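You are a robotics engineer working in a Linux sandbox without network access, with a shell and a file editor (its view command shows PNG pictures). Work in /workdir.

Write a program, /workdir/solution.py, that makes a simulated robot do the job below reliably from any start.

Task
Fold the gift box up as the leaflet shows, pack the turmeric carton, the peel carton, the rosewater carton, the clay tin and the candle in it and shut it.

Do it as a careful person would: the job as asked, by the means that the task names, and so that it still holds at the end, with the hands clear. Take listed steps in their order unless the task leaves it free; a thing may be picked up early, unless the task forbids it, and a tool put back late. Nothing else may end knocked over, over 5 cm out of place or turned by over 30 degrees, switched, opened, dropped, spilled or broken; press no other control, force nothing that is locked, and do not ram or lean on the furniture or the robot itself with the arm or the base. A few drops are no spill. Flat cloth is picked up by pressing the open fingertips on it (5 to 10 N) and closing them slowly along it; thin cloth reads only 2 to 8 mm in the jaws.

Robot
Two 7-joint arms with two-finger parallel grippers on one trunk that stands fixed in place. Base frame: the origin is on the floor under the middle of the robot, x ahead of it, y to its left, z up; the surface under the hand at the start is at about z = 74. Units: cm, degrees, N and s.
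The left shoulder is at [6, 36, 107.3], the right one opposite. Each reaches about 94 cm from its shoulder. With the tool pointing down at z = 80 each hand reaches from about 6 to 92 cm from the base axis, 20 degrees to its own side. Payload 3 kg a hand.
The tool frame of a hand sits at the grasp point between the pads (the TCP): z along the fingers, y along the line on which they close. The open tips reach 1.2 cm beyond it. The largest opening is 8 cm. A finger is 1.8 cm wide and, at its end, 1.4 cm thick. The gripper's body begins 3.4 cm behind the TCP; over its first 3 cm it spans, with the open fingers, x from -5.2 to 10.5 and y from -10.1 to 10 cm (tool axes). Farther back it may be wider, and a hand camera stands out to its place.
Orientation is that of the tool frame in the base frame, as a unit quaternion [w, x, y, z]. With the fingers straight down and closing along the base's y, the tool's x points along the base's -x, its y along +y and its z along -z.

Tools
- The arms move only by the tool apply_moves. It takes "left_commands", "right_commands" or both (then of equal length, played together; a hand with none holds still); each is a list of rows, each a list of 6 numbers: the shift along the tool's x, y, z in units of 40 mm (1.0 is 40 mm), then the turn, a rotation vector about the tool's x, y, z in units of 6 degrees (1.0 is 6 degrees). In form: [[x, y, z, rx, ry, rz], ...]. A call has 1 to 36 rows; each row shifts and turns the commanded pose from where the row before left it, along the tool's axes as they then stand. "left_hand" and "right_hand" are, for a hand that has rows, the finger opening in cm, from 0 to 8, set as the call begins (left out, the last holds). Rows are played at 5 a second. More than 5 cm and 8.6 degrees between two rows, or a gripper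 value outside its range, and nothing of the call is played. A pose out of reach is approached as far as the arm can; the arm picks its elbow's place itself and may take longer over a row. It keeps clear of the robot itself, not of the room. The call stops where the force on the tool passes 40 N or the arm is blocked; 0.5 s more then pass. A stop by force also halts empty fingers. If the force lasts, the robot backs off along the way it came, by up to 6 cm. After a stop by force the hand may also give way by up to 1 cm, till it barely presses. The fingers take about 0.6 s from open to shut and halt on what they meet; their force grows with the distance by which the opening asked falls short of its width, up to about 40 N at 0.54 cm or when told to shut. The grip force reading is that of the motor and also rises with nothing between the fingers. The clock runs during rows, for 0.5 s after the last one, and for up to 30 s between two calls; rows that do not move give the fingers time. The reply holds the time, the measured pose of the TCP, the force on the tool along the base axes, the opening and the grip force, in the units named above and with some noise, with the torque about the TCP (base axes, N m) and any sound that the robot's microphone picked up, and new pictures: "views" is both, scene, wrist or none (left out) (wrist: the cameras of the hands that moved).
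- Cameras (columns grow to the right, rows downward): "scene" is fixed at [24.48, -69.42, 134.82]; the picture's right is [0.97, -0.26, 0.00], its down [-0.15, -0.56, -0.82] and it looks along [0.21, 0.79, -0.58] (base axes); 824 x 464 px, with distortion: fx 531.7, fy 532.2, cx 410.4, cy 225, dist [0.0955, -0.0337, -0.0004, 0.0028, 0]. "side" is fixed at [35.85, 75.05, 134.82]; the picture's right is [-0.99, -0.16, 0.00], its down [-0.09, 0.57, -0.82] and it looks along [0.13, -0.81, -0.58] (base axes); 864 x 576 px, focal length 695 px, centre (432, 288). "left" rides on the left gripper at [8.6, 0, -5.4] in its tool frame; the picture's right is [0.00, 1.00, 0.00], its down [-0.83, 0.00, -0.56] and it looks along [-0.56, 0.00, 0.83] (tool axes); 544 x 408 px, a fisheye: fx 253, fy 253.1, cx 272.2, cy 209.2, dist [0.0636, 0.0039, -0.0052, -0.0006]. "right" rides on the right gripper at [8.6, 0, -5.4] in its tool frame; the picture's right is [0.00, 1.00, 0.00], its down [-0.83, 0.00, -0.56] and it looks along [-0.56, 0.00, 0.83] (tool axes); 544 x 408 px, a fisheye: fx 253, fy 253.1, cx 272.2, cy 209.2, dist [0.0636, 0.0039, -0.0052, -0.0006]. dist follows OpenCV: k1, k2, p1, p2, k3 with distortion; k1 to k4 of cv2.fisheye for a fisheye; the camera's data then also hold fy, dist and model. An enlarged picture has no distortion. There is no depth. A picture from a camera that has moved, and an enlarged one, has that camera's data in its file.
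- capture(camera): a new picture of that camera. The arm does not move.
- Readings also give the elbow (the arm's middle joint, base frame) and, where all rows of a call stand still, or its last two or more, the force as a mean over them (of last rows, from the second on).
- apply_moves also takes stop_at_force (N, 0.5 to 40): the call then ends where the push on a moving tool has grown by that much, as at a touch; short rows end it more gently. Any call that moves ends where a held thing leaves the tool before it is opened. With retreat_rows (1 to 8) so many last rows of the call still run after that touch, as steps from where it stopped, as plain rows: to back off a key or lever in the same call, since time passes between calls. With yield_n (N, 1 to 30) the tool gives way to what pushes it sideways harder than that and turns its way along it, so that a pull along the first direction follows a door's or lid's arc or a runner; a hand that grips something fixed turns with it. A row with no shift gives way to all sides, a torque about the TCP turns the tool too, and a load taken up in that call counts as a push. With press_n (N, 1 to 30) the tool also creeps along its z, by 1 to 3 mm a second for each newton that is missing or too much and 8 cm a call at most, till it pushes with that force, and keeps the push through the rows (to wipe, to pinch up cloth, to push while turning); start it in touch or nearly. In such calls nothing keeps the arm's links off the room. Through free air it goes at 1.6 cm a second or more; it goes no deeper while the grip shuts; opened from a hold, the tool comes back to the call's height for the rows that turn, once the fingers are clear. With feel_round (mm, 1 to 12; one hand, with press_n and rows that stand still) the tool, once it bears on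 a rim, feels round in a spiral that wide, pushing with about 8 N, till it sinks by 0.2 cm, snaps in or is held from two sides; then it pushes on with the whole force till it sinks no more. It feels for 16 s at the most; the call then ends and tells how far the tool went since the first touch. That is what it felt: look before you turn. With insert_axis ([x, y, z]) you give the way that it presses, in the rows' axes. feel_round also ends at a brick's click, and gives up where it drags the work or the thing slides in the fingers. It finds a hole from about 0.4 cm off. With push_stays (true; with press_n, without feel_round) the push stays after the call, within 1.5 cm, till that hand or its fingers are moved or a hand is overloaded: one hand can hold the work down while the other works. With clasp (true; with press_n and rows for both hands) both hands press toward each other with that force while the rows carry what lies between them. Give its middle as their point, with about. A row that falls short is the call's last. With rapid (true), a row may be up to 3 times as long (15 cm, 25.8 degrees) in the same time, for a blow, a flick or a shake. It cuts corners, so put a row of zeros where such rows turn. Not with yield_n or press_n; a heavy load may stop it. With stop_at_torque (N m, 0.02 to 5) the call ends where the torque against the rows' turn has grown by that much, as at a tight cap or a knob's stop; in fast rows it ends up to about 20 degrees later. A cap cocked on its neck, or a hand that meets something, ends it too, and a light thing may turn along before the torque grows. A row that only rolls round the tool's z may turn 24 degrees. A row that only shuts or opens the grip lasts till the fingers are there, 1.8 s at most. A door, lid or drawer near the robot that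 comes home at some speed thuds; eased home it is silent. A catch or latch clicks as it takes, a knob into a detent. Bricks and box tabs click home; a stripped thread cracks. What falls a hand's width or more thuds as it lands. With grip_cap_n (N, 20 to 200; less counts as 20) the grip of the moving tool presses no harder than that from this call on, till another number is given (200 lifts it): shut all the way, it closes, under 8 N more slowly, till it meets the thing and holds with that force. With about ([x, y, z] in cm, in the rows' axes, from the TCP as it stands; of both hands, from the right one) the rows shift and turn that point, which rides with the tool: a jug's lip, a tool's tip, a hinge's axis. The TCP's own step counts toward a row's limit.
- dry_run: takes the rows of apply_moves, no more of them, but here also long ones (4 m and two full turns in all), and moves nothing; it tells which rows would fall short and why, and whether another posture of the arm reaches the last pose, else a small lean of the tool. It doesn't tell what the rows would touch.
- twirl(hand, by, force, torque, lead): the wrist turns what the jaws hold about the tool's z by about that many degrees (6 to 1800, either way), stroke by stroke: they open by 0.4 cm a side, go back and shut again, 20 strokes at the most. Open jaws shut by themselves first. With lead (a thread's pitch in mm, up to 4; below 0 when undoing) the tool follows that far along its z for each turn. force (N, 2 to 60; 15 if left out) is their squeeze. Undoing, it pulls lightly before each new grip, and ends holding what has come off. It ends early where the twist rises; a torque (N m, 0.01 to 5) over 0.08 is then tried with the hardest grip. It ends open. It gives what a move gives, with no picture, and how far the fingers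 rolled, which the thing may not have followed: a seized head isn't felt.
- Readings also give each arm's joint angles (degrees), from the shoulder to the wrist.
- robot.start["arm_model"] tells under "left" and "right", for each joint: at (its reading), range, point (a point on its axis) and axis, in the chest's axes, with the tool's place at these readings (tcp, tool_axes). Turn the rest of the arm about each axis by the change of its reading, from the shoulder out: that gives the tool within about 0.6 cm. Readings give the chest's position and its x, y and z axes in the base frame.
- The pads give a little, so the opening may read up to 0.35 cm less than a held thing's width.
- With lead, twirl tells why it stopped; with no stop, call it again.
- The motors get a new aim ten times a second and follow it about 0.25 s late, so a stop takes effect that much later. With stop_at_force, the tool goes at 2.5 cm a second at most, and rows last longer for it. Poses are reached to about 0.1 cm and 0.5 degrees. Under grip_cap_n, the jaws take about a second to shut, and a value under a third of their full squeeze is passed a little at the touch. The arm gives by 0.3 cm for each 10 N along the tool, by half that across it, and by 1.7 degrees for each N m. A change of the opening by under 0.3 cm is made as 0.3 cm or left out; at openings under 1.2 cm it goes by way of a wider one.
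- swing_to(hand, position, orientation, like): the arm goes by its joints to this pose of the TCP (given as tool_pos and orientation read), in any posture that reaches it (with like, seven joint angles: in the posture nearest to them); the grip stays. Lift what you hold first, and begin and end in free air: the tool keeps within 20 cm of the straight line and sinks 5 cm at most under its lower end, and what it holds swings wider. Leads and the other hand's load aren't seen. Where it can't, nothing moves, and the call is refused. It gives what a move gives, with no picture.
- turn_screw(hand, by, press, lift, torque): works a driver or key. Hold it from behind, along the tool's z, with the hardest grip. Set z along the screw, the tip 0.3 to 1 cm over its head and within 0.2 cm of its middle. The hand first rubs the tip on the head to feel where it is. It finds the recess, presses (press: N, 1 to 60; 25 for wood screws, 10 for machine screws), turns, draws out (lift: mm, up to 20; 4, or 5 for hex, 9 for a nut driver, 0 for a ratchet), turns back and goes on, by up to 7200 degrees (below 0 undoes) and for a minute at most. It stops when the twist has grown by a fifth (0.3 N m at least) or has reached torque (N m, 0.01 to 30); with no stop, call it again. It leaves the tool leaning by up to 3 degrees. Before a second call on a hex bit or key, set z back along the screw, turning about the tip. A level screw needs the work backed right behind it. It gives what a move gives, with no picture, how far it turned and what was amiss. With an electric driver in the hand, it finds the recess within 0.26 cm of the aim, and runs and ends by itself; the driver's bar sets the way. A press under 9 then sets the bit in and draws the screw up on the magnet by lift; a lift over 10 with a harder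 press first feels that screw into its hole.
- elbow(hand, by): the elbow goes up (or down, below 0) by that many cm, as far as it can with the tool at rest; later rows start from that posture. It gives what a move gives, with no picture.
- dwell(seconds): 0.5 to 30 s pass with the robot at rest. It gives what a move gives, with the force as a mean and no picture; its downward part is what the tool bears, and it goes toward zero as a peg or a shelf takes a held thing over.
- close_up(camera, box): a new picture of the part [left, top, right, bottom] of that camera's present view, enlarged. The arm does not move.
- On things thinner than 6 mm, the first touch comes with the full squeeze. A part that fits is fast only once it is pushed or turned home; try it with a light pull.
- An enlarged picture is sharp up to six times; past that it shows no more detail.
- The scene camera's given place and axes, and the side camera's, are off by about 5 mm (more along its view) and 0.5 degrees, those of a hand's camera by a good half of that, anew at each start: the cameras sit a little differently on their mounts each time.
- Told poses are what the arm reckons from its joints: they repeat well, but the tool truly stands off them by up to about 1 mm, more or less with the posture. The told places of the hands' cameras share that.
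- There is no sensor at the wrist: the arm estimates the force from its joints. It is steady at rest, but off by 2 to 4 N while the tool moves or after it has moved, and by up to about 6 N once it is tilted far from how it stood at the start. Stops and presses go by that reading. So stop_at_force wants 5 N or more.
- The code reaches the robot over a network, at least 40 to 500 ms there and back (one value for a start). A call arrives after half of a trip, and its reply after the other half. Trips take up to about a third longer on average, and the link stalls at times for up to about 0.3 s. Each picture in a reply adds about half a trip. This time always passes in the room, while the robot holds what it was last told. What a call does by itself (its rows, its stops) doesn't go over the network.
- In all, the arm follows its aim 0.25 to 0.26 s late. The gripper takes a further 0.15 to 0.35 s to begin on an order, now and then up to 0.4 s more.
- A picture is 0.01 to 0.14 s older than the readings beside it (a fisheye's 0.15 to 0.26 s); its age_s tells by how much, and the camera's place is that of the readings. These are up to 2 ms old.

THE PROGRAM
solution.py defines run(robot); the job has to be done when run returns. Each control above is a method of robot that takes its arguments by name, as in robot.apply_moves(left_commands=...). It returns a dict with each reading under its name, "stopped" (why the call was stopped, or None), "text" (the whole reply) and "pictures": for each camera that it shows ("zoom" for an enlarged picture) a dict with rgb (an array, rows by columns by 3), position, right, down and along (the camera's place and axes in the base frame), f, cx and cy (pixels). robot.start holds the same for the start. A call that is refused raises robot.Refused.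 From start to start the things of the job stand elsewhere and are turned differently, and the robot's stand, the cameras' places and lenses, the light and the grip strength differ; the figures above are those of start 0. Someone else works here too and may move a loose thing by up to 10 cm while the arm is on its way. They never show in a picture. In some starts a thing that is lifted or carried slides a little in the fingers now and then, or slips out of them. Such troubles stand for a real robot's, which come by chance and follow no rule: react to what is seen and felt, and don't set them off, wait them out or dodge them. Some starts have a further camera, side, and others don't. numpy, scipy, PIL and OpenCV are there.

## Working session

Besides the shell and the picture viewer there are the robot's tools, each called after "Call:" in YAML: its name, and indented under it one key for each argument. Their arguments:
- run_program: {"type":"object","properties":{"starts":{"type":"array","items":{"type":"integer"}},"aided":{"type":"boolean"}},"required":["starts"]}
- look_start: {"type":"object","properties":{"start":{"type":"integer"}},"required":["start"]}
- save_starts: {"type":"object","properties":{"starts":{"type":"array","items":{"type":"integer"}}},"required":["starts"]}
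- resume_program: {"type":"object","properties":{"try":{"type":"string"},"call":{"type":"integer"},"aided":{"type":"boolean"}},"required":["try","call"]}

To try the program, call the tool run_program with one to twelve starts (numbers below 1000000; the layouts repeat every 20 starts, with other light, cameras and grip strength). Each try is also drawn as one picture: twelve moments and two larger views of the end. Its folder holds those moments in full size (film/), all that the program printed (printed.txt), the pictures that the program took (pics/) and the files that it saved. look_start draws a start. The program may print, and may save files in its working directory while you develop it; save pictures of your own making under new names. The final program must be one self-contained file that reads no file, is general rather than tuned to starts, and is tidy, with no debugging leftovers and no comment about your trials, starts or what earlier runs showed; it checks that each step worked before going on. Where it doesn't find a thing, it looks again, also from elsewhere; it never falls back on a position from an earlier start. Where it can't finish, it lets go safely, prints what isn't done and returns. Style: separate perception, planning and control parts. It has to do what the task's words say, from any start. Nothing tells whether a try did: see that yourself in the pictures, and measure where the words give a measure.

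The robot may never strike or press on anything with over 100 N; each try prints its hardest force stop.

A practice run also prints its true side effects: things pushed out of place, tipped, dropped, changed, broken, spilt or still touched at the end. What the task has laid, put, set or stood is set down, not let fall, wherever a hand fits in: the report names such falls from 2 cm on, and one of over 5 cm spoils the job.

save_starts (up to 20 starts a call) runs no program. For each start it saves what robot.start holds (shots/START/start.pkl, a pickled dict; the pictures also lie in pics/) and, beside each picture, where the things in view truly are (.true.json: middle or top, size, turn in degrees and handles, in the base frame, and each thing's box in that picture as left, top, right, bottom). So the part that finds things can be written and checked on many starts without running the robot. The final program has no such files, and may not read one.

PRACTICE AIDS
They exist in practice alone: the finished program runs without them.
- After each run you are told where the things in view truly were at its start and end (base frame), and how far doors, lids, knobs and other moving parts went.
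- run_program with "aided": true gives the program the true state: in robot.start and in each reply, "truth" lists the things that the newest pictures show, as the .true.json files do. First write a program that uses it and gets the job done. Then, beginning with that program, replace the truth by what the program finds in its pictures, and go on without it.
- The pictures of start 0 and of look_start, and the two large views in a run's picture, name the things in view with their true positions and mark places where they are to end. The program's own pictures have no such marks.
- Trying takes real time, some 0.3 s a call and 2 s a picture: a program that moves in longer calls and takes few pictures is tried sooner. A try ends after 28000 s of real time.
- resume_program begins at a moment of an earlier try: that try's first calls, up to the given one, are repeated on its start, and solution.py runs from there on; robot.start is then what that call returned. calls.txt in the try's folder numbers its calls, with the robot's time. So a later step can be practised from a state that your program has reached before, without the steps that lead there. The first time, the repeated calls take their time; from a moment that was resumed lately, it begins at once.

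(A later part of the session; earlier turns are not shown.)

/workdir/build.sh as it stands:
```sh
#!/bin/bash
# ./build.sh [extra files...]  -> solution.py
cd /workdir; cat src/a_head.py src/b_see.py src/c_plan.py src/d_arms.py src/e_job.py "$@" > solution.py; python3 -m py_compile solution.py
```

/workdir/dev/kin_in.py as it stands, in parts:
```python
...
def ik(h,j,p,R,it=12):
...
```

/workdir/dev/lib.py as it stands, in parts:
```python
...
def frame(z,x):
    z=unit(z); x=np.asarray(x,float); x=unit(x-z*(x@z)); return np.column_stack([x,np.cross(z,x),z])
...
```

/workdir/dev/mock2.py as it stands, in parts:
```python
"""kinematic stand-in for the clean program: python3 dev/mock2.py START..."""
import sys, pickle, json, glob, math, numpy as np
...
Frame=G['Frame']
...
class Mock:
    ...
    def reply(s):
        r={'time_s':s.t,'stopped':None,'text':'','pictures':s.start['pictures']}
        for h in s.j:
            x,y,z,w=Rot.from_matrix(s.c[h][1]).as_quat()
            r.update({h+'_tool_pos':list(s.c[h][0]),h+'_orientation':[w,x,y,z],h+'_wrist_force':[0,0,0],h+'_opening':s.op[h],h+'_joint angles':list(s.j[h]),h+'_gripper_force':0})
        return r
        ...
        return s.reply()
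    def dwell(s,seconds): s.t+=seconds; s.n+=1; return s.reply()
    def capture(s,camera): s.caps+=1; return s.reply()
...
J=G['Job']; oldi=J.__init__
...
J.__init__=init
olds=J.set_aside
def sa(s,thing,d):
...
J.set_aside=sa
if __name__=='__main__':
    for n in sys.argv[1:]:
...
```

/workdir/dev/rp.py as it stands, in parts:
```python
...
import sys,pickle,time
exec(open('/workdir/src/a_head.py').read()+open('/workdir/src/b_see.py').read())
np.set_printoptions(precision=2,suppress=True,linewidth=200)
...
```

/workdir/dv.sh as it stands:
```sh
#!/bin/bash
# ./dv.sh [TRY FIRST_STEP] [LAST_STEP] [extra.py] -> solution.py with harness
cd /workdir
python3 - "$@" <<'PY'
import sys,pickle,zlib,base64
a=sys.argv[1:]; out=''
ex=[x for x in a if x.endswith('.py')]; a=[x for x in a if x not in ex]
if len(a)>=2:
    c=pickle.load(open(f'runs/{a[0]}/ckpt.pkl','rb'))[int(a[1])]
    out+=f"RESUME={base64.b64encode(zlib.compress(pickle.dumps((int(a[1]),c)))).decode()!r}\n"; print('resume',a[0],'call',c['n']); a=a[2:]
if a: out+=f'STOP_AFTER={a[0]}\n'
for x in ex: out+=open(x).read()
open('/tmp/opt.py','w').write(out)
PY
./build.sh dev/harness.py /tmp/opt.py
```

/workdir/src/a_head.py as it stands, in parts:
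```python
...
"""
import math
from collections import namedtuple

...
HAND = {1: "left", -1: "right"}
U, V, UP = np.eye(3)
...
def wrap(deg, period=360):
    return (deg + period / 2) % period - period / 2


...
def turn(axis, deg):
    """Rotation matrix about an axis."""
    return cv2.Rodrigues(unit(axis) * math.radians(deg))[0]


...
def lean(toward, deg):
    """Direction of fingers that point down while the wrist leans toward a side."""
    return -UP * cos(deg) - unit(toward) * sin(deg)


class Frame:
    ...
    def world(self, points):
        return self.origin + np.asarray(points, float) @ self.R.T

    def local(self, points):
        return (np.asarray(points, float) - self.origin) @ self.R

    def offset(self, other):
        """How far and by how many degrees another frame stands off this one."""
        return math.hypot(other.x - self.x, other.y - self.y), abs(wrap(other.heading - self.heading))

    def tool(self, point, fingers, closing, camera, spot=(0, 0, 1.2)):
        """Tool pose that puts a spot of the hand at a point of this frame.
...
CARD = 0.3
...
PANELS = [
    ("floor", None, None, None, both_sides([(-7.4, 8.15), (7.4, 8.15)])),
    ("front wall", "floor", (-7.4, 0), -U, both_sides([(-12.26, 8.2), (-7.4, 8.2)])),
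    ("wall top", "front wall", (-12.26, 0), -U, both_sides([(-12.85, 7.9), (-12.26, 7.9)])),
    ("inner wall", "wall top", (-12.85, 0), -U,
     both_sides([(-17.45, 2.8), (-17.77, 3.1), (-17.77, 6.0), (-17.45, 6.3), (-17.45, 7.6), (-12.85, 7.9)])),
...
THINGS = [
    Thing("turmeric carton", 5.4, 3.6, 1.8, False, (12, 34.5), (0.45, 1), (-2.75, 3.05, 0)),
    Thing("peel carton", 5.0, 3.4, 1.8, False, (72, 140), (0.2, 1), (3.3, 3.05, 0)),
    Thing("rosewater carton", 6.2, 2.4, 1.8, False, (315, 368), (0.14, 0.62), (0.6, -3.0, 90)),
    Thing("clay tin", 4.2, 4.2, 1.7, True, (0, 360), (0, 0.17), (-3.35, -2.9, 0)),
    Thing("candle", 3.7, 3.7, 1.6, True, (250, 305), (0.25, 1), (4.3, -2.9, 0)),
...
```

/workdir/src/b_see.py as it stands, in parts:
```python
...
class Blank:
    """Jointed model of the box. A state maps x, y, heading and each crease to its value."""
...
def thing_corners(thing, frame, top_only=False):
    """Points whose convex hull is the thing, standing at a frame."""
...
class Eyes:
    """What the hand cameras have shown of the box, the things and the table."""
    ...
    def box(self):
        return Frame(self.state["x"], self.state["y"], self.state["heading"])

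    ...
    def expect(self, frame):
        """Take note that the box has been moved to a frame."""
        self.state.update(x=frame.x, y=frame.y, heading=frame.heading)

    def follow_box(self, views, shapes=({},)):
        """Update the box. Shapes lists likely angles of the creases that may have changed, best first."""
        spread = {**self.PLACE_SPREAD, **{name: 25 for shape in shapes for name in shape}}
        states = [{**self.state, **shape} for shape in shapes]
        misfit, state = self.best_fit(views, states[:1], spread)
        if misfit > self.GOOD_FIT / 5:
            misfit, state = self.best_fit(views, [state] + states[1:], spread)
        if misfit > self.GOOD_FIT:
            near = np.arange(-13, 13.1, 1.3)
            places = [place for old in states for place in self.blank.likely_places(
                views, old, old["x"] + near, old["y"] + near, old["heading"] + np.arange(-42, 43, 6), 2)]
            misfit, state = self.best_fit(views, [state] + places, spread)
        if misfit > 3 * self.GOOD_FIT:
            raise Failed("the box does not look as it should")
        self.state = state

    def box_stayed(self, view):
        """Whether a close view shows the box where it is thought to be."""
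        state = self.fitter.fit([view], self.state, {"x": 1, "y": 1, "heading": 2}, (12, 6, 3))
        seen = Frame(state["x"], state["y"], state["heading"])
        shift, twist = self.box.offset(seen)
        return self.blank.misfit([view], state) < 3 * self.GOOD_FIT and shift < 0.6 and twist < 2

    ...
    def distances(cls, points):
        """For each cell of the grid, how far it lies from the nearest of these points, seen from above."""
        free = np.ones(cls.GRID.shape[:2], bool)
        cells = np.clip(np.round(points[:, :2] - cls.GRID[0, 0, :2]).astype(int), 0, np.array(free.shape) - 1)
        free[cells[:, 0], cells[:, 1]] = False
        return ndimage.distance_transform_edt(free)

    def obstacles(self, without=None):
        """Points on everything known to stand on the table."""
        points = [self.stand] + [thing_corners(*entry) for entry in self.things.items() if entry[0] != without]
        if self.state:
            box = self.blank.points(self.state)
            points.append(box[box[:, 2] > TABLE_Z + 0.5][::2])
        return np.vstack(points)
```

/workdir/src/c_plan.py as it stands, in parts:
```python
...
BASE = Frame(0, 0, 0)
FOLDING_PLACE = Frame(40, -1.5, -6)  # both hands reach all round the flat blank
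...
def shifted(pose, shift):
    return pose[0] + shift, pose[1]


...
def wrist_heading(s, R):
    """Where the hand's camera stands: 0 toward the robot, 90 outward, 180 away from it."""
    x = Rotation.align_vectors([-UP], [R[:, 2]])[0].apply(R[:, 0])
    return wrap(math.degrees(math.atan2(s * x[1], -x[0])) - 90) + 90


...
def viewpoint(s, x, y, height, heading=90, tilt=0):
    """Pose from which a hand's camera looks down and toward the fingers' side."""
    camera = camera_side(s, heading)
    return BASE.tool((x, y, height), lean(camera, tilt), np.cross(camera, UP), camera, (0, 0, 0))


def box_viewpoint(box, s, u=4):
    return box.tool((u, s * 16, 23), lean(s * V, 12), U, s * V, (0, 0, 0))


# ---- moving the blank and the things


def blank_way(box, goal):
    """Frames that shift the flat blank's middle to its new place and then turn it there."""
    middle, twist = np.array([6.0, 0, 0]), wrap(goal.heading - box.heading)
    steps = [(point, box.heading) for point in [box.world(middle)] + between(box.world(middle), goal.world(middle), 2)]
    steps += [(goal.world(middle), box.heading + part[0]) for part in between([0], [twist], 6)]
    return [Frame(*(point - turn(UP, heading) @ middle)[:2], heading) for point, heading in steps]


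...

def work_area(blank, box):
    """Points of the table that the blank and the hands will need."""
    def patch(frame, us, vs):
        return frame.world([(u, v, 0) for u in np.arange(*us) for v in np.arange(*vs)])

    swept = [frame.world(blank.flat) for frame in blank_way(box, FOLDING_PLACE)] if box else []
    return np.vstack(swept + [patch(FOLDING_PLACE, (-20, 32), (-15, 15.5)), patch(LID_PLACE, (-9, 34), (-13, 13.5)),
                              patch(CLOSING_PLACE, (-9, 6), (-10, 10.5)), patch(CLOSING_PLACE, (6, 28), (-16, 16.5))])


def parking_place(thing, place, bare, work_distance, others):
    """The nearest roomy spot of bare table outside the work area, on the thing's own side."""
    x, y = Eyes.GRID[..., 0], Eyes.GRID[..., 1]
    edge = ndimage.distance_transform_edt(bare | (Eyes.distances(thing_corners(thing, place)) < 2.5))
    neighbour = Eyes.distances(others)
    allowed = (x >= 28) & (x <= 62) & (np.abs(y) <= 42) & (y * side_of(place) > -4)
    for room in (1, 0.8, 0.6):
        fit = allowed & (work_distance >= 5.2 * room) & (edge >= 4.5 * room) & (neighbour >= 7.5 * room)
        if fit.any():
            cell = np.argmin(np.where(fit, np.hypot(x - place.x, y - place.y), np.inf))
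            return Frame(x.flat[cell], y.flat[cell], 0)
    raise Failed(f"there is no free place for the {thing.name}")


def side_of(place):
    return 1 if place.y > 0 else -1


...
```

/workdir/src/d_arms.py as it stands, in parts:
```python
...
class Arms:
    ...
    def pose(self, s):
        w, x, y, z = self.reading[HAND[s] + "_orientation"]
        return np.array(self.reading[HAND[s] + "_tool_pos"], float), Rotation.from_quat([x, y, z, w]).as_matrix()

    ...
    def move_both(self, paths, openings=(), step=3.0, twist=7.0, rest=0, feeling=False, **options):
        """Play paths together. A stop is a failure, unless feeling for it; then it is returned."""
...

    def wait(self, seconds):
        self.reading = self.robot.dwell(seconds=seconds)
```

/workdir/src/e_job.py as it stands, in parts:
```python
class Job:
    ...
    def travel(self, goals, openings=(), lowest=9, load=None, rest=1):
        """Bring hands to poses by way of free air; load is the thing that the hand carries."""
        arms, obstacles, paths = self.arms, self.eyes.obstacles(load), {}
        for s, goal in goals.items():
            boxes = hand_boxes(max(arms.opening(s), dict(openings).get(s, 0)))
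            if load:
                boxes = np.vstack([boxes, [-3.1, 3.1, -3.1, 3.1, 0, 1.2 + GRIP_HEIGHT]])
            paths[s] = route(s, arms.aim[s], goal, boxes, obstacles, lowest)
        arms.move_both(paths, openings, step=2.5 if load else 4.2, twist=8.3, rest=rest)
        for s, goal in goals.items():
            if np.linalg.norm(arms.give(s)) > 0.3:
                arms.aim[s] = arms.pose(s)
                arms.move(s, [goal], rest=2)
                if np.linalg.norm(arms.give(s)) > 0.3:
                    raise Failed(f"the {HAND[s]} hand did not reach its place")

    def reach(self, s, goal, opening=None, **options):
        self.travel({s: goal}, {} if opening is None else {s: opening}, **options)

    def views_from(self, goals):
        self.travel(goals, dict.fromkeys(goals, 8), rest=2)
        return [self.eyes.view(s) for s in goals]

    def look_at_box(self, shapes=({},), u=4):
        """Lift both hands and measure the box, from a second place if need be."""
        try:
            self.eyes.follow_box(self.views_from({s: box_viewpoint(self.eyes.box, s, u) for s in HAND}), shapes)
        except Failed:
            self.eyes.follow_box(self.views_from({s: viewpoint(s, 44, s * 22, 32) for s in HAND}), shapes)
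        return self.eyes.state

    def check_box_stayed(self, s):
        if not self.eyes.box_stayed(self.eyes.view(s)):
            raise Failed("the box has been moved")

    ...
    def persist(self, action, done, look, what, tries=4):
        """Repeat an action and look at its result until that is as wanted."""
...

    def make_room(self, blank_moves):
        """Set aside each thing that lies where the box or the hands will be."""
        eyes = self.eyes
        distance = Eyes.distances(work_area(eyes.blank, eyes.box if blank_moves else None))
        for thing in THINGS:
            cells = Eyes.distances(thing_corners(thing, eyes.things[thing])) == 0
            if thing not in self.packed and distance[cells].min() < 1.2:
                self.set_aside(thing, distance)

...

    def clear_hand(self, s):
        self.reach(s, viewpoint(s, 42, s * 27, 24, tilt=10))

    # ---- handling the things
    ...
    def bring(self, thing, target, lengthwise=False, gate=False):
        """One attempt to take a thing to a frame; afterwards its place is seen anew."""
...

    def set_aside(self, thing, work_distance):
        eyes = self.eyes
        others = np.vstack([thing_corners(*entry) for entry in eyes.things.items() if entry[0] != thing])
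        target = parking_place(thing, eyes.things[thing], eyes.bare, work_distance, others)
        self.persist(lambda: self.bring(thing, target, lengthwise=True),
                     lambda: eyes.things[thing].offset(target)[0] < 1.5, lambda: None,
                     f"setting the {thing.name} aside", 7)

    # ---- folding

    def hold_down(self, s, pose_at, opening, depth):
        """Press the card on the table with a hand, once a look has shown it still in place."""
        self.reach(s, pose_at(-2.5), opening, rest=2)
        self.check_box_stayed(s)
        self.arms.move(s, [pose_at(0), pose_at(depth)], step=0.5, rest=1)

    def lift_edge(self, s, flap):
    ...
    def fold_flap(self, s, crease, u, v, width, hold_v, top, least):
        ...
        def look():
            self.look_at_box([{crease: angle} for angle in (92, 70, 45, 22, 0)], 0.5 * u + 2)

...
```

```bash
cd /workdir && python3 - <<'EOF'
import re
def sub(path,old,new,count=1):
    s=open(path).read(); assert old in s,(path,old[:60]); open(path,'w').write(s.replace(old,new,count))
def block(path,start,end,new):
    s=open(path).read(); i=s.index(start); j=s.index(end,i); open(path,'w').write(s[:i]+new+s[j:])
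P='src/c_plan.py'; J='src/e_job.py'; S='src/b_see.py'; A='src/d_arms.py'
block(P,'def blank_way','def work_area','''def blank_way(box, goal, most=180, gain=1.0):
    """Frames that take the flat blank toward a goal, turning it about its middle by at most so much."""
    middle, twist = np.array([6.0, 0, 0]), wrap(goal.heading - box.heading)
    shift = goal.world(middle) - box.world(middle) - (2 * U if abs(twist) > most else 0)
    twist = np.clip(twist, -most, most)
    shares = np.linspace(0, gain, math.ceil(max(abs(twist) / 6, np.linalg.norm(shift) / 2)) + 2)
    return [Frame(*(box.world(middle) + shift * share - turn(UP, box.heading + twist * share) @ middle)[:2],
                  box.heading + twist * share) for share in shares]


def drag_paths(way, depth=0.45):
    """The shut fingers of both hands press on the blank's two ends and take it along a way."""
    lid_side = 1 if way[len(way) // 2].heading > 0 else -1
    return {s: [BASE.tool(BASE.local(frame.world((20 if s == lid_side else -7, 0, CARD - depth))),
                          lean(s * V, 12), U, s * V) for frame in way] for s in HAND}


''')
sub(P,"swept = [frame.world(blank.flat) for frame in blank_way(box, FOLDING_PLACE)] if box else []","swept = [frame.world(blank.flat) for frame in blank_way(box, FOLDING_PLACE)]")
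sub(P,"allowed = (x >= 28) & (x <= 62) & (np.abs(y) <= 42) & (y * side_of(place) > -4)",
      "allowed = (x >= 28) & (x <= 62) & (np.hypot(x - 6, np.abs(y) - 36) > 32) & (y * side_of(place) > -4)")
block(J,'    def make_room','    def clear_hand','''    def make_room(self):
        """Set aside each thing that lies where the box or the hands will be."""
        eyes = self.eyes
        distance = Eyes.distances(work_area(eyes.blank, eyes.box))
        for thing in THINGS:
            def out_of_the_way():
                return distance[Eyes.distances(thing_corners(thing, eyes.things[thing])) == 0].min() >= 1.2

            def set_aside():
                others = np.vstack([thing_corners(*entry) for entry in eyes.things.items() if entry[0] != thing])
                self.bring(thing, parking_place(thing, eyes.things[thing], eyes.bare, distance, others), lengthwise=True)

            self.persist(set_aside, out_of_the_way, lambda: None, f"setting the {thing.name} aside", 7)

    def place_blank(self):
        """Slide the flat blank to where the hands reach all round it."""
        arms, eyes = self.arms, self.eyes

        def in_place():
            shift, twist = eyes.box.offset(FOLDING_PLACE)
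            return shift < 1.0 and twist < 2.5

        def slide():
            paths = drag_paths(blank_way(eyes.box, FOLDING_PLACE, 50, 1.3))  # the card lags behind the fingers
            self.travel({s: shifted(paths[s][0], 3 * UP) for s in HAND}, dict.fromkeys(HAND, 0), rest=2)
            self.check_box_stayed(1)
            arms.move_both({s: [shifted(paths[s][0], UP), paths[s][0]] for s in HAND}, step=0.5, rest=1)
            arms.move_both(paths, step=0.5)
            arms.move_both({s: [shifted(paths[s][-1], 2 * UP)] for s in HAND}, step=0.7)
            eyes.expect(blank_way(eyes.box, FOLDING_PLACE, 50)[-1])

        def look():
            self.look_at_box()
            self.make_room()

        self.make_room()
        self.persist(slide, in_place, look, "placing the blank", 10)

''')
block(J,'    def set_aside(self, thing, work_distance)','    # ---- folding','')
sub(J,'''        arms, obstacles, paths = self.arms, self.eyes.obstacles(load), {}
        for s, goal in goals.items():''','''        arms, obstacles, paths = self.arms, self.eyes.obstacles(load), {}
        for s, goal in goals.items():''')
sub(J,'''        self.travel(goals, dict.fromkeys(goals, 8), rest=2)
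        return''','''        self.travel(goals, dict.fromkeys(goals, 8), rest=2)
        for s in goals:
            self.arms.straighten(s)
        return''')
sub(J,'''        self.reach(s, viewpoint(s, 42, s * 27, 24, tilt=10))
''','''        pose = viewpoint(s, 44, s * 27, 23, tilt=10)
        if np.linalg.norm(self.arms.aim[s][0] - pose[0]) > 1:
            self.reach(s, pose)
            self.arms.straighten(s)
''')
sub(J,'''self.look_at_box([{crease: angle} for angle in (92, 70, 45, 22, 0)], 0.5 * u + 2)''',
'''ears = [panel[0] for panel in PANELS if panel[1] == crease]  # the table bends them back
            self.look_at_box([{crease: angle, **dict.fromkeys(ears, -25 if angle > 80 else 0)}
                              for angle in (91, 70, 45, 22, 0)], 0.5 * u + 2)''')
sub(J,'''        ears = [panel''','''        ears = [panel''')
sub(J,'''        return box.tool''' if False else "def box_viewpoint" if False else '''self.eyes.follow_box(self.views_from({s: box_viewpoint(self.eyes.box, s, u) for s in HAND}), shapes)''',
'''self.eyes.follow_box(self.views_from({s: box_viewpoint(self.eyes.box, s, u) for s in HAND}), shapes)''')
block(P,'def box_viewpoint','# ---- moving the blank','''def box_viewpoint(box, s, u=4):
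    x, y, _ = box.world((u, 0, 0))
    return viewpoint(s, x, y + s * 16, 23, tilt=12)


''')
sub(A,'''    def wait(self''','''    def straighten(self, s):
        """Bring the elbow back over the forearm if it has wandered aside; the hand must be in free air."""
        if abs(self.reading[HAND[s] + "_joint angles"][2]) > 20:
            position, R = self.aim[s]
            x, y, z, w = Rotation.from_matrix(R).as_quat()
            with contextlib.suppress(self.robot.Refused):
                self.reading = self.robot.swing_to(hand=HAND[s], position=position.tolist(), orientation=[w, x, y, z],
                                                   like=[22, -10, 0, 147, 0, 45, 20 - wrist_heading(s, R)])

    def wait(self''')
sub('src/a_head.py','import math\n','import contextlib\nimport math\n')
sub(S,'''        spread = {**self.PLACE_SPREAD, **{name: 25 for shape in shapes for name in shape}}''',
'''        spread = {**self.PLACE_SPREAD, **self.loose_creases(), **{name: 25 for shape in shapes for name in shape}}''')
sub(S,'''    def follow_box(''','''    def loose_creases(self):
        """The creases that have been folded, each with how far it may have crept."""
        return {name: 4 for name in Blank.CREASES if abs(self.state[name]) > 5}

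    def follow_box(''')
sub(S,'''{"x": 1, "y": 1, "heading": 2}, (12, 6, 3))''','''{"x": 1, "y": 1, "heading": 2, **self.loose_creases()}, (12, 6, 3))''')
# mock
M='dev/mock2.py'
sub(M,"    def dwell(s,seconds)","""    def swing_to(s,hand,position,orientation,like):
        s.j[hand],e=K.ik(hand,like,*s.c[hand],it=30); s.n+=1; s.t+=2; return s.reply()
    def dwell(s,seconds)""")
block(M,'olds=J.set_aside',"if __name__",'''olds=J.bring
def sa(s,thing,target,**k):
    a=s.eyes.things[thing]; olds(s,thing,target,**k)
    if 'lengthwise' in k: print('    aside',thing.name,round(a.x),round(a.y),'->',round(target.x),round(target.y))
J.bring=sa
''')
EOF
python3 dev/mock2.py 2 15 17| grep -v "fold_ear\|lift_edge\|push_over\|raise_back"
```

```text
start 2
    aside turmeric carton 32 10 -> 57 25
    aside peel carton 33 20 -> 37 26
    aside clay tin 40 -24 -> 40 -34
    aside candle 52 -22 -> 55 -32
    LINK roll_front_wall:1272<fold_front (2.5, 'L5.9', 'L8.26')
    LINK roll_front_wall:1273<fold_front (2.3, 'L5.9', 'L8.26')
    LINK roll_front_wall:1274<fold_front (2.5, 'L5.9', 'L8.26')
    LINK release:1288<roll_front_wall<fold_front (2.3, 'L5.9', 'L8.26')
    UNREACH roll_front_wall:1277<fold_front right 0.4 [-114.  -18.  164.  154.   -6.    6.  -27.] [33.4 -4.8 78.3]
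    LIMIT roll_front_wall:1277<fold_front right [-114.  -18.  164.  154.   -6.    6.  -27.]
    LIMIT roll_front_wall:1278<fold_front right [-109.  -20.  164.  150.   29.   12.  -56.]
    LIMIT roll_front_wall:1279<fold_front right [-108.  -23.  164.  149.   35.   11.  -61.]
    LIMIT release:1288<roll_front_wall<fold_front right [-107.  -23.  164.  149.   36.   11.  -61.]
    LINK slide:1318<move_tray (1.4, 'L8.13', 'L5.9')
    LINK release:1288<slide<move_tray (0.2, 'L8.12', 'L5.9')
    LINK views_from:976<look_at_box<move_tray (2.4, 'L8.5', 'L5.9')
    UNREACH views_from:976<look_at_box<move_tray right 0.3 [  -7.   42.   64.  123.  118.  -33. -157.] [39.6 -1.3 85. ]
    LIMIT views_from:976<look_at_box<move_tray right [  -7.   42.   64.  123.  118.  -33. -157.]
    LINK shut_lid:1391<shut (2.5, 'L5.9', 'L8.13')
    LINK shut_lid:1392<shut (-1.1, 'L5.9', 'L6.2')
    LINK shut_lid:1396<shut (0.9, 'L5.9', 'L6.2')
    LINK shut_lid:1397<shut (-1.3, 'L5.9', 'L6.2')
    LINK shut_lid:1398<shut (-0.3, 'L5.9', 'L6.2')
    LINK shut_lid:1399<shut (-0.1, 'L5.9', 'L6.2')
    LINK views_from:976<look_at_box<look (-0.5, 'L5.9', 'L7.0')
The box is folded, packed and shut.
    calls 301 pictures 73 time 846
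start 15
    aside rosewater carton 40 22 -> 39 29
    aside candle 58 -24 -> 60 -27
    LINK views_from:976<look_at_box<look (2.6, 'L5.9', 'L8.26')
    GAP views_from:976<look_at_box<look 0.7 ['right', array([ -1.9, -10.1,  -3.4]), 'box', np.int64(0)]
    LINK roll_front_wall:1272<fold_front (2.5, 'L5.9', 'L8.26')
    LINK roll_front_wall:1273<fold_front (2.3, 'L5.9', 'L8.26')
    LINK roll_front_wall:1274<fold_front (2.5, 'L5.9', 'L8.26')
    LINK release:1288<roll_front_wall<fold_front (2.3, 'L5.9', 'L8.26')
    UNREACH roll_front_wall:1277<fold_front right 0.4 [-114.  -18.  164.  154.   -6.    6.  -27.] [33.4 -4.8 78.3]
    LIMIT roll_front_wall:1277<fold_front right [-114.  -18.  164.  154.   -6.    6.  -27.]
    LIMIT roll_front_wall:1278<fold_front right [-109.  -20.  164.  150.   29.   12.  -56.]
    LIMIT roll_front_wall:1279<fold_front right [-108.  -23.  164.  149.   35.   11.  -61.]
    LIMIT release:1288<roll_front_wall<fold_front right [-107.  -23.  164.  149.   36.   11.  -61.]
    LINK slide:1318<move_tray (1.4, 'L8.13', 'L5.9')
    LINK release:1288<slide<move_tray (0.2, 'L8.12', 'L5.9')
    LINK views_from:976<look_at_box<move_tray (2.4, 'L8.5', 'L5.9')
    UNREACH views_from:976<look_at_box<move_tray right 0.3 [  -7.   42.   64.  123.  118.  -33. -157.] [39.6 -1.3 85. ]
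    LIMIT views_from:976<look_at_box<move_tray right [  -7.   42.   64.  123.  118.  -33. -157.]
    LIMIT pick:1100<bring<pack left [ 23. -13.  -2. 173.   6.  19. -78.]
    UNREACH pick:1100<bring<pack left 2.8 [ 22. -13.  -1. 174.   4.  17. -77.] [33.1 25.9 85. ]
    UNREACH pick:1110<bring<pack left 7.0 [ 14.   1.  13. 174.  20.  -1. -88.] [29.7 27.7 79.2]
    LIMIT pick:1110<bring<pack left [ 14.   1.  13. 174.  20.  -1. -88.]
    UNREACH pick:1111<bring<pack left 3.3 [  6.  10.  24. 174.  34.  -7. -99.] [29.7 27.7 77.3]
    LIMIT pick:1111<bring<pack left [  6.  10.  24. 174.  34.  -7. -99.]
    UNREACH grip:930<pick<bring left 1.0 [   3.   17.   26.  174.   37.  -12. -102.] [29.7 27.7 75.8]
    LIMIT grip:930<pick<bring left [   3.   17.   26.  174.   37.  -12. -102.]
    UNREACH carry:1120<bring<pack left 1.4 [   3.   14.   28.  174.   42.  -10. -105.] [29.7 27.7 76.7]
    LIMIT carry:1120<bring<pack left [   3.   14.   28.  174.   42.  -10. -105.]
    UNREACH carry:1122<bring<pack left 8.9 [ 11.  -6.  14. 174.  18.   5. -86.] [29.7 27.7 80.9]
    LIMIT carry:1122<bring<pack left [ 11.  -6.  14. 174.  18.   5. -86.]
    LINK shut_lid:1391<shut (2.5, 'L5.9', 'L8.13')
    LINK shut_lid:1392<shut (-1.0, 'L5.9', 'L6.2')
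    LINK shut_lid:1396<shut (0.8, 'L5.9', 'L6.2')
    LINK shut_lid:1397<shut (-1.3, 'L5.9', 'L6.2')
    LINK shut_lid:1398<shut (-0.3, 'L5.9', 'L6.2')
    LINK shut_lid:1399<shut (-0.1, 'L5.9', 'L6.2')
The box is folded, packed and shut.
    calls 287 pictures 69 time 818
start 17
    LIMIT pick:1100<bring<set_aside left [ 17. -16.  28. 172.  19.  23.  38.]
    UNREACH pick:1100<bring<set_aside left 0.6 [ 16. -14.  33. 174.  24.  18.  53.] [28.  16.7 84.9]
    LIMIT pick:1110<bring<set_aside left [ 20.   5.  12. 174. -38.   2. 113.]
    LIMIT pick:1111<bring<set_aside left [ 44.  11. -13. 172. -45.  -4. 119.]
    LIMIT grip:930<pick<bring left [ 52.  16. -20. 170. -43.  -8. 119.]
    LIMIT carry:1120<bring<set_aside left [ 48.  13. -17. 171. -44.  -6. 119.]
    LIMIT carry:1122<bring<set_aside left [ 34.   7.  -2. 173. -41.  -0. 115.]
    aside turmeric carton 26 17 -> 42 28
    aside clay tin 44 -16 -> 44 -23
    LINK roll_front_wall:1272<fold_front (2.5, 'L5.9', 'L8.26')
    LINK roll_front_wall:1273<fold_front (2.3, 'L5.9', 'L8.26')
    LINK roll_front_wall:1274<fold_front (2.5, 'L5.9', 'L8.26')
    LINK release:1288<roll_front_wall<fold_front (2.3, 'L5.9', 'L8.26')
    UNREACH roll_front_wall:1277<fold_front right 0.4 [-114.  -18.  164.  154.   -6.    6.  -27.] [33.4 -4.8 78.3]
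    LIMIT roll_front_wall:1277<fold_front right [-114.  -18.  164.  154.   -6.    6.  -27.]
    LIMIT roll_front_wall:1278<fold_front right [-109.  -20.  164.  150.   29.   12.  -56.]
    LIMIT roll_front_wall:1279<fold_front right [-108.  -23.  164.  149.   35.   11.  -61.]
    LIMIT release:1288<roll_front_wall<fold_front right [-107.  -23.  164.  149.   36.   11.  -61.]
    LINK slide:1318<move_tray (1.4, 'L8.13', 'L5.9')
    LINK release:1288<slide<move_tray (0.2, 'L8.12', 'L5.9')
    LINK views_from:976<look_at_box<move_tray (2.4, 'L8.5', 'L5.9')
    UNREACH views_from:976<look_at_box<move_tray right 0.3 [  -7.   42.   64.  123.  118.  -33. -157.] [39.6 -1.3 85. ]
    LIMIT views_from:976<look_at_box<move_tray right [  -7.   42.   64.  123.  118.  -33. -157.]
    LIMIT pick:1100<bring<pack left [ 25.  -5.  -3. 171.  -1.  14. -43.]
    UNREACH pick:1100<bring<pack left 1.8 [ 23.  -8.  -7. 174.  -4.  12. -53.] [33.5 27.  83.3]
    UNREACH pick:1110<bring<pack left 3.5 [ 18.   3.   1. 174.  17.  -0. -81.] [32.1 30.  79.2]
    LIMIT pick:1110<bring<pack left [ 18.   3.   1. 174.  17.  -0. -81.]
    UNREACH pick:1111<bring<pack left 1.2 [  8.  10.  12. 174.  24.  -5. -86.] [32.1 30.  77.4]
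    LIMIT pick:1111<bring<pack left [  8.  10.  12. 174.  24.  -5. -86.]
    UNREACH carry:1120<bring<pack left 0.5 [  6.  12.  13. 174.  24.  -7. -86.] [32.1 30.  76.7]
    LIMIT carry:1120<bring<pack left [  6.  12.  13. 174.  24.  -7. -86.]
    UNREACH carry:1122<bring<pack left 1.9 [ 13.   6.   9. 174.  28.  -2. -88.] [32.1 30.  78.5]
    LIMIT carry:1122<bring<pack left [ 13.   6.   9. 174.  28.  -2. -88.]
    LINK shut_lid:1391<shut (2.5, 'L5.9', 'L8.13')
    LINK shut_lid:1392<shut (-1.0, 'L5.9', 'L6.2')
    LINK shut_lid:1396<shut (0.8, 'L5.9', 'L6.2')
    LINK shut_lid:1397<shut (-1.3, 'L5.9', 'L6.2')
    LINK shut_lid:1398<shut (-0.3, 'L5.9', 'L6.2')
    LINK shut_lid:1399<shut (-0.1, 'L5.9', 'L6.2')
    LINK views_from:976<look_at_box<look (-0.5, 'L5.9', 'L7.0')
The box is folded, packed and shut.
    calls 265 pictures 60 time 754
```

```bash
cd /workdir && ./dv.sh
```

```text
(no output)
```

Call:
run_program:
  starts: [3,2,17]
  aided: true

```text
start 3: the program ran to its end; ended at 660 s after 258 calls; force stops 1, the hardest at 40 N; side effects: none; picture: runs/056_start3/film.png
truly, at the start (base frame, cm): gift box middle [45.1, -0.8, 74.1], turned -96.0 degrees; turmeric carton middle [51.7, 15.2, 74.9], turned -16.0 degrees; gift box inside top [45.3, -0.8, 74.3], turned -96.0 degrees; peel carton middle [40.9, 24.1, 74.9], turned 159.0 degrees; rosewater carton middle [50.3, 22.2, 74.9], turned 11.0 degrees; clay tin middle [43.6, -24.2, 74.8], turned 99.0 degrees; candle middle [56.2, -21.9, 74.8], turned -135.0 degrees; gift box left side middle [46.2, 9.8, 74.1], turned to -0.0 degrees (shut 90.0, open 0.0); gift box left front ear middle [36.3, 10.7, 74.1], turned to -0.0 degrees (shut 90.0, open 0.0); gift box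 left back ear middle [55.9, 8.8, 74.1], turned to 0.0 degrees (shut 90.0, open 0.0); gift box right back ear middle [53.8, -12.2, 74.1], turned to 0.0 degrees (shut 90.0, open 0.0); gift box right side middle [44.1, -11.3, 74.1], turned to -0.0 degrees (shut 90.0, open 0.0); gift box right lid wing middle [63.5, -12.2, 74.1], turned to 0.0 degrees (shut 90.0, open 0.0); gift box right front ear middle [34.2, -10.3, 74.1], turned to -0.0 degrees (shut 90.0, open 0.0); gift box left lid wing middle [65.4, 6.8, 74.1], turned to 0.0 degrees (shut 90.0, open 0.0); gift box front wall middle [35.4, 0.2, 74.1], turned to -0.0 degrees (shut 90.0, open 0.0)
truly, at the end (base frame, cm): gift box middle [43.1, -4.6, 74.2], turned -92.0 degrees; turmeric carton middle [61.2, 20.0, 74.9], turned 0.0 degrees; gift box inside top [43.2, -4.6, 74.3], turned -92.0 degrees; peel carton middle [40.9, 24.1, 74.9], turned 159.0 degrees; rosewater carton middle [50.3, 22.2, 74.9], turned 11.0 degrees; clay tin middle [43.6, -24.2, 74.8], turned 99.0 degrees; candle middle [55.1, -23.9, 74.8], turned -179.0 degrees; gift box right back ear middle [50.1, -11.2, 77.3], turned to 84.6 degrees (shut 90.0, open 0.0); gift box left side middle [43.4, 3.8, 76.6], turned to 86.2 degrees (shut 90.0, open 0.0); gift box right side middle [42.7, -13.5, 76.4], turned to 71.6 degrees (shut 90.0, open 0.0); gift box left back ear middle [50.6, 0.8, 76.7], turned to 84.3 degrees (shut 90.0, open 0.0); gift box right front ear middle [36.1, -10.4, 77.3], turned to 97.0 degrees (shut 90.0, open 0.0); gift box left front ear middle [36.8, 1.1, 76.7], turned to 100.7 degrees (shut 90.0, open 0.0); gift box right lid wing middle [62.1, -14.8, 74.2], turned to 0.0 degrees (shut 90.0, open 0.0); gift box back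 wall middle [52.9, -4.9, 74.2], turned to -0.0 degrees (shut 90.0, open 0.0); gift box left lid wing middle [62.9, 4.2, 74.2], turned to 0.0 degrees (shut 90.0, open 0.0)
truly, parts that move: gift box left side turns from 90 (shut) to 0 (open) degrees: -0 at the start, -0 to 148.9 on the way, 86.2 at the end; gift box left front ear turns from 90 (shut) to 0 (open) degrees: -0 at the start, -37.4 to 148.5 on the way, 100.7 at the end; gift box left back ear turns from 90 (shut) to 0 (open) degrees: 0 at the start, -37.3 to 146.7 on the way, 84.3 at the end; gift box right back ear turns from 90 (shut) to 0 (open) degrees: 0 at the start, -37 to 148.1 on the way, 84.6 at the end; gift box right side turns from 90 (shut) to 0 (open) degrees: -0 at the start, -0 to 148.8 on the way, 71.6 at the end; gift box right lid wing turns from 90 (shut) to 0 (open) degrees: 0 at the start, 0 to 0.1 on the way, 0 at the end; gift box right front ear turns from 90 (shut) to 0 (open) degrees: -0 at the start, -37.1 to 146.9 on the way, 97 at the end; gift box left lid wing turns from 90 (shut) to 0 (open) degrees: 0 at the start, 0 to 0.1 on the way, 0 at the end
  [50] let go: a move was stopped (stopped in row 4 (right hand): the force on the tool passed its limit at 40 N (the readings are from after the stop); the commanded pose is now the measured one)
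  [113] let go: the left hand did not reach its place
  [175] let go: a move was stopped (stopped in row 4 (right hand): the held thing left the tool; the commanded pose is now the measured one)
  [201] let go: the tabs did not go into their slots
  [227] let go: the tabs did not go into their slots
  [253] let go: the tabs did not go into their slots
  [258] let go: folding the front wall: the tabs did not go into their slots
Stopped: folding the front wall: the tabs did not go into their slots. Not done: roll and lock the front wall; draw the box nearer; fold the wings; fold the back wall and the flap; set the box ready for packing; pack the turmeric carton; pack the peel carton; pack the rosewater carton; pack the clay tin; pack the candle; look at the packed box; shut the lid
calls 258 time None

start 2: the program ran to its end; ended at 986 s after 379 calls; force stops 2, the hardest at 40 N; side effects: none; picture: runs/056_start2/film.png
truly, at the start (base frame, cm): gift box middle [51.6, -3.4, 74.1], turned 102.0 degrees; turmeric carton middle [31.6, 9.7, 74.9], turned 36.0 degrees; gift box inside top [51.4, -3.4, 74.3], turned 102.0 degrees; peel carton middle [32.9, 19.5, 74.9], turned -126.0 degrees; rosewater carton middle [47.5, 27.4, 74.9], turned 63.0 degrees; clay tin middle [40.5, -24.0, 74.8], turned 122.0 degrees; candle middle [52.4, -22.4, 74.8], turned -10.0 degrees; gift box left back ear middle [44.2, -15.7, 74.1], turned to 0.0 degrees (shut 90.0, open 0.0); gift box left side middle [53.8, -13.7, 74.1], turned to -0.0 degrees (shut 90.0, open 0.0); gift box back wall middle [42.0, -5.4, 74.1], turned to -0.0 degrees (shut 90.0, open 0.0); gift box left lid wing middle [34.6, -16.7, 74.1], turned to 0.0 degrees (shut 90.0,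 open 0.0); gift box left front ear middle [63.6, -11.6, 74.1], turned to -0.0 degrees (shut 90.0, open 0.0); gift box right side middle [49.4, 7.0, 74.1], turned to -0.0 degrees (shut 90.0, open 0.0); gift box right front ear middle [59.2, 9.0, 74.1], turned to -0.0 degrees (shut 90.0, open 0.0); gift box lid middle [32.9, -7.4, 74.1], turned to 0.0 degrees (shut 90.0, open 0.0); gift box right back ear middle [39.8, 4.9, 74.1], turned to 0.0 degrees (shut 90.0, open 0.0)
truly, at the end (base frame, cm): gift box middle [34.0, -0.5, 74.1], turned -94.0 degrees; turmeric carton middle [38.1, 29.0, 74.9], turned 0.0 degrees; gift box inside top [34.2, -0.5, 74.3], turned -94.0 degrees; peel carton middle [57.2, 25.0, 74.9], turned 0.0 degrees; rosewater carton middle [49.3, 32.0, 74.9], turned 180.0 degrees; clay tin middle [40.1, -33.9, 74.8], turned 74.0 degrees; candle middle [56.1, -31.9, 74.8], turned -54.0 degrees; gift box right lid wing middle [51.8, -9.2, 78.4], turned to 95.2 degrees (shut 90.0, open 0.0); gift box left lid wing middle [52.8, 5.9, 78.4], turned to 94.5 degrees (shut 90.0, open 0.0); gift box left back ear middle [41.6, 4.6, 76.6], turned to 86.0 degrees (shut 90.0, open 0.0); gift box right back ear middle [40.9, -6.4, 76.6], turned to 85.6 degrees (shut 90.0, open 0.0); gift box left side middle [34.5, 7.7, 76.6], turned to 88.9 degrees (shut 90.0, open 0.0); gift box right side middle [33.5, -8.6, 76.6], turned to 88.9 degrees (shut 90.0, open 0.0); gift box lid middle [52.7, -1.7, 76.6], turned to 20.0 degrees (shut 90.0, open 0.0); gift box left front ear middle [27.3, 5.3, 76.6], turned to 89.6 degrees (shut 90.0, open 0.0); gift box lid flap middle [59.7, -2.1, 80.9], turned to 52.0 degrees (shut 90.0, open 0.0)
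truly, parts that move: gift box left back ear turns from 90 (shut) to 0 (open) degrees: 0 at the start, -28.2 to 148.7 on the way, 86 at the end; gift box left side turns from 90 (shut) to 0 (open) degrees: -0 at the start, -0 to 146.8 on the way, 88.9 at the end; gift box back wall turns from 90 (shut) to 0 (open) degrees: -0 at the start, -0.5 to 7.6 on the way, 7.6 at the end; gift box left lid wing turns from 90 (shut) to 0 (open) degrees: 0 at the start, 0 to 160.1 on the way, 94.5 at the end; gift box left front ear turns from 90 (shut) to 0 (open) degrees: -0 at the start, -28.3 to 149.9 on the way, 89.6 at the end; gift box right side turns from 90 (shut) to 0 (open) degrees: -0 at the start, -0 to 147.7 on the way, 88.9 at the end; gift box right front ear turns from 90 (shut) to 0 (open) degrees: -0 at the start, -32.1 to 147.1 on the way, 89.6 at the end; gift box lid turns from 90 (shut) to 0 (open) degrees: 0 at the start, -0.2 to 27.9 on the way, 20 at the end
  [101] let go: a move was stopped (stopped in row 14 (left hand): the force on the tool passed its limit at 40 N (the readings are from after the stop); the commanded pose is now the measured one)
  [196] let go: the right hand did not reach its place
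  [314] let go: a move was stopped (stopped in row 19 (left hand): the force on the tool passed its limit at 40 N (the readings are from after the stop); the commanded pose is now the measured one)
  [335] let go: the flap was not between the fingers
  [355] let go: the flap was not between the fingers
  [375] let go: the flap was not between the fingers
  [379] let go: folding the back wall and the flap: the flap was not between the fingers
Stopped: folding the back wall and the flap: the flap was not between the fingers. Not done: fold the back wall and the flap; set the box ready for packing; pack the turmeric carton; pack the peel carton; pack the rosewater carton; pack the clay tin; pack the candle; look at the packed box; shut the lid
calls 379 time None

start 17: the program ran to its end; ended at 763 s after 305 calls; force stops 9, the hardest at 70 N; side effects: none; picture: runs/056_start17/film.png
truly, at the start (base frame, cm): gift box middle [43.4, 4.7, 74.1], turned -124.0 degrees; turmeric carton middle [26.0, 17.1, 74.9], turned -137.0 degrees; gift box inside top [43.5, 4.6, 74.3], turned -124.0 degrees; peel carton middle [32.1, 30.0, 74.9], turned 98.0 degrees; rosewater carton middle [58.2, 23.2, 74.9], turned 151.0 degrees; clay tin middle [44.2, -16.4, 74.8], turned 165.0 degrees; candle middle [59.4, -25.9, 74.8], turned 177.0 degrees; gift box right lid wing middle [54.0, -14.1, 74.1], turned to 0.0 degrees (shut 90.0, open 0.0); gift box right back ear middle [45.5, -9.5, 74.1], turned to 0.0 degrees (shut 90.0, open 0.0); gift box left front ear middle [41.1, 19.1, 74.1], turned to -0.0 degrees (shut 90.0, open 0.0); gift box left side middle [49.4, 13.4, 74.1], turned to -0.0 degrees (shut 90.0, open 0.0); gift box lid middle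 [59.1, -6.1, 74.1], turned to 0.0 degrees (shut 90.0, open 0.0); gift box lid flap middle [66.4, -11.1, 74.1], turned to 0.0 degrees (shut 90.0, open 0.0); gift box back wall middle [51.5, -0.9, 74.1], turned to -0.0 degrees (shut 90.0, open 0.0); gift box left back ear middle [57.4, 7.9, 74.1], turned to 0.0 degrees (shut 90.0, open 0.0); gift box right side middle [37.4, -4.0, 74.1], turned to -0.0 degrees (shut 90.0, open 0.0)
truly, at the end (base frame, cm): gift box middle [44.7, -2.9, 74.2], turned -94.0 degrees; turmeric carton middle [42.2, 27.9, 74.9], turned -180.0 degrees; gift box inside top [44.9, -2.9, 74.3], turned -94.0 degrees; peel carton middle [32.1, 30.0, 74.9], turned 98.0 degrees; rosewater carton middle [58.2, 23.2, 74.9], turned 151.0 degrees; clay tin middle [44.1, -23.1, 74.8], turned 125.0 degrees; candle middle [59.4, -25.9, 74.8], turned 177.0 degrees; gift box right side middle [44.1, -11.2, 76.6], turned to 87.4 degrees (shut 90.0, open 0.0); gift box left side middle [45.3, 5.4, 76.6], turned to 86.3 degrees (shut 90.0, open 0.0); gift box right back ear middle [51.6, -9.0, 76.7], turned to 85.8 degrees (shut 90.0, open 0.0); gift box left front ear middle [37.9, 3.0, 76.7], turned to 86.6 degrees (shut 90.0, open 0.0); gift box left back ear middle [52.5, 2.2, 76.7], turned to 83.8 degrees (shut 90.0, open 0.0); gift box right front ear middle [36.6, -7.8, 76.7], turned to 77.3 degrees (shut 90.0, open 0.0); gift box inner wall middle [33.5, -2.1, 78.2], turned to 41.7 degrees (shut 90.0, open 0.0); gift box front wall middle [35.0, -2.2, 74.8], turned to 14.8 degrees (shut 90.0, open 0.0); gift box back wall middle [54.5, -3.6, 74.2], turned to 0.0 degrees (shut 90.0, open 0.0)
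truly, parts that move: gift box right lid wing turns from 90 (shut) to 0 (open) degrees: 0 at the start, 0 to 0.1 on the way, 0 at the end; gift box right back ear turns from 90 (shut) to 0 (open) degrees: 0 at the start, -34.8 to 148.5 on the way, 85.8 at the end; gift box left front ear turns from 90 (shut) to 0 (open) degrees: -0 at the start, -27.9 to 149.9 on the way, 86.6 at the end; gift box left side turns from 90 (shut) to 0 (open) degrees: -0 at the start, -0 to 146.5 on the way, 86.3 at the end; gift box lid turns from 90 (shut) to 0 (open) degrees: 0 at the start, -0.1 to 0.8 on the way, -0 at the end; gift box lid flap turns from 90 (shut) to 0 (open) degrees: 0 at the start, 0 to 0 on the way, 0 at the end; gift box back wall turns from 90 (shut) to 0 (open) degrees: -0 at the start, -1 to 5.3 on the way, 0 at the end; gift box left back ear turns from 90 (shut) to 0 (open) degrees: 0 at the start, -27.9 to 146.1 on the way, 83.8 at the end
go: a move was stopped (stopped in row 6 (left hand): the force on the tool passed its limit at 40 N (the readings are from after the stop); the commanded pose is now the measured one)
  [58] let go: a move was stopped (stopped in row 4 (left hand): the force on the tool passed its limit at 40 N (the readings are from after the stop); the commanded pose is now the measured one)
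  [67] let go: a move was stopped (stopped in row 6 (left hand): the force on the tool passed its limit at 40 N (the readings are from after the stop); the commanded pose is now the measured one)
  [75] let go: a move was stopped (stopped in row 7 (left hand): the force on the tool passed its limit at 40 N (the readings are from after the stop); the commanded pose is now the measured one)
  [116] let go: a move was stopped (stopped in row 15 (left hand): the force on the tool passed its limit at 70 N (the readings are from after the stop) (forearm on the other arm); the commanded pose is now the measured one)
  [125] let go: a move was stopped (stopped in row 16 (left hand): the force on the tool passed its limit at 40 N (the readings are from after the stop); the commanded pose is now the measured one)
  [188] let go: the right hand did not reach its place
  [231] let go: the tabs did not go into their slots
  [257] let go: the tabs did not go into their slots
  [276] let go: a move was stopped (stopped in row 4 (right hand): the force on the tool passed its limit at 40 N (the readings are from after the stop); the commanded pose is now the measured one)
  [300] let go: a move was stopped (stopped in row 7 (right hand): the force on the tool passed its limit at 44 N (the readings are from after the stop); the commanded pose is now the measured one)
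  [305] let go: folding the front wall: a move was stopped (stopped in row 7 (right hand): the force on the tool passed its limit at 44 N (the readings are from after the stop); the commanded pose is now the measured one)
Stopped: folding the front wall: a move was stopped (stopped in row 7 (right hand): the force on the tool passed its limit at 44 N (the readings are from after the stop); the commanded pose is now the measured one). Not done: roll and lock the front wall; draw the box nearer; fold the wings; fold the back wall and the flap; set the box ready for packing; pack the turmeric carton; pack the peel carton; pack the rosewater carton; pack the clay tin; pack the candle; look at the packed box; shut the lid
calls 305 time None
```

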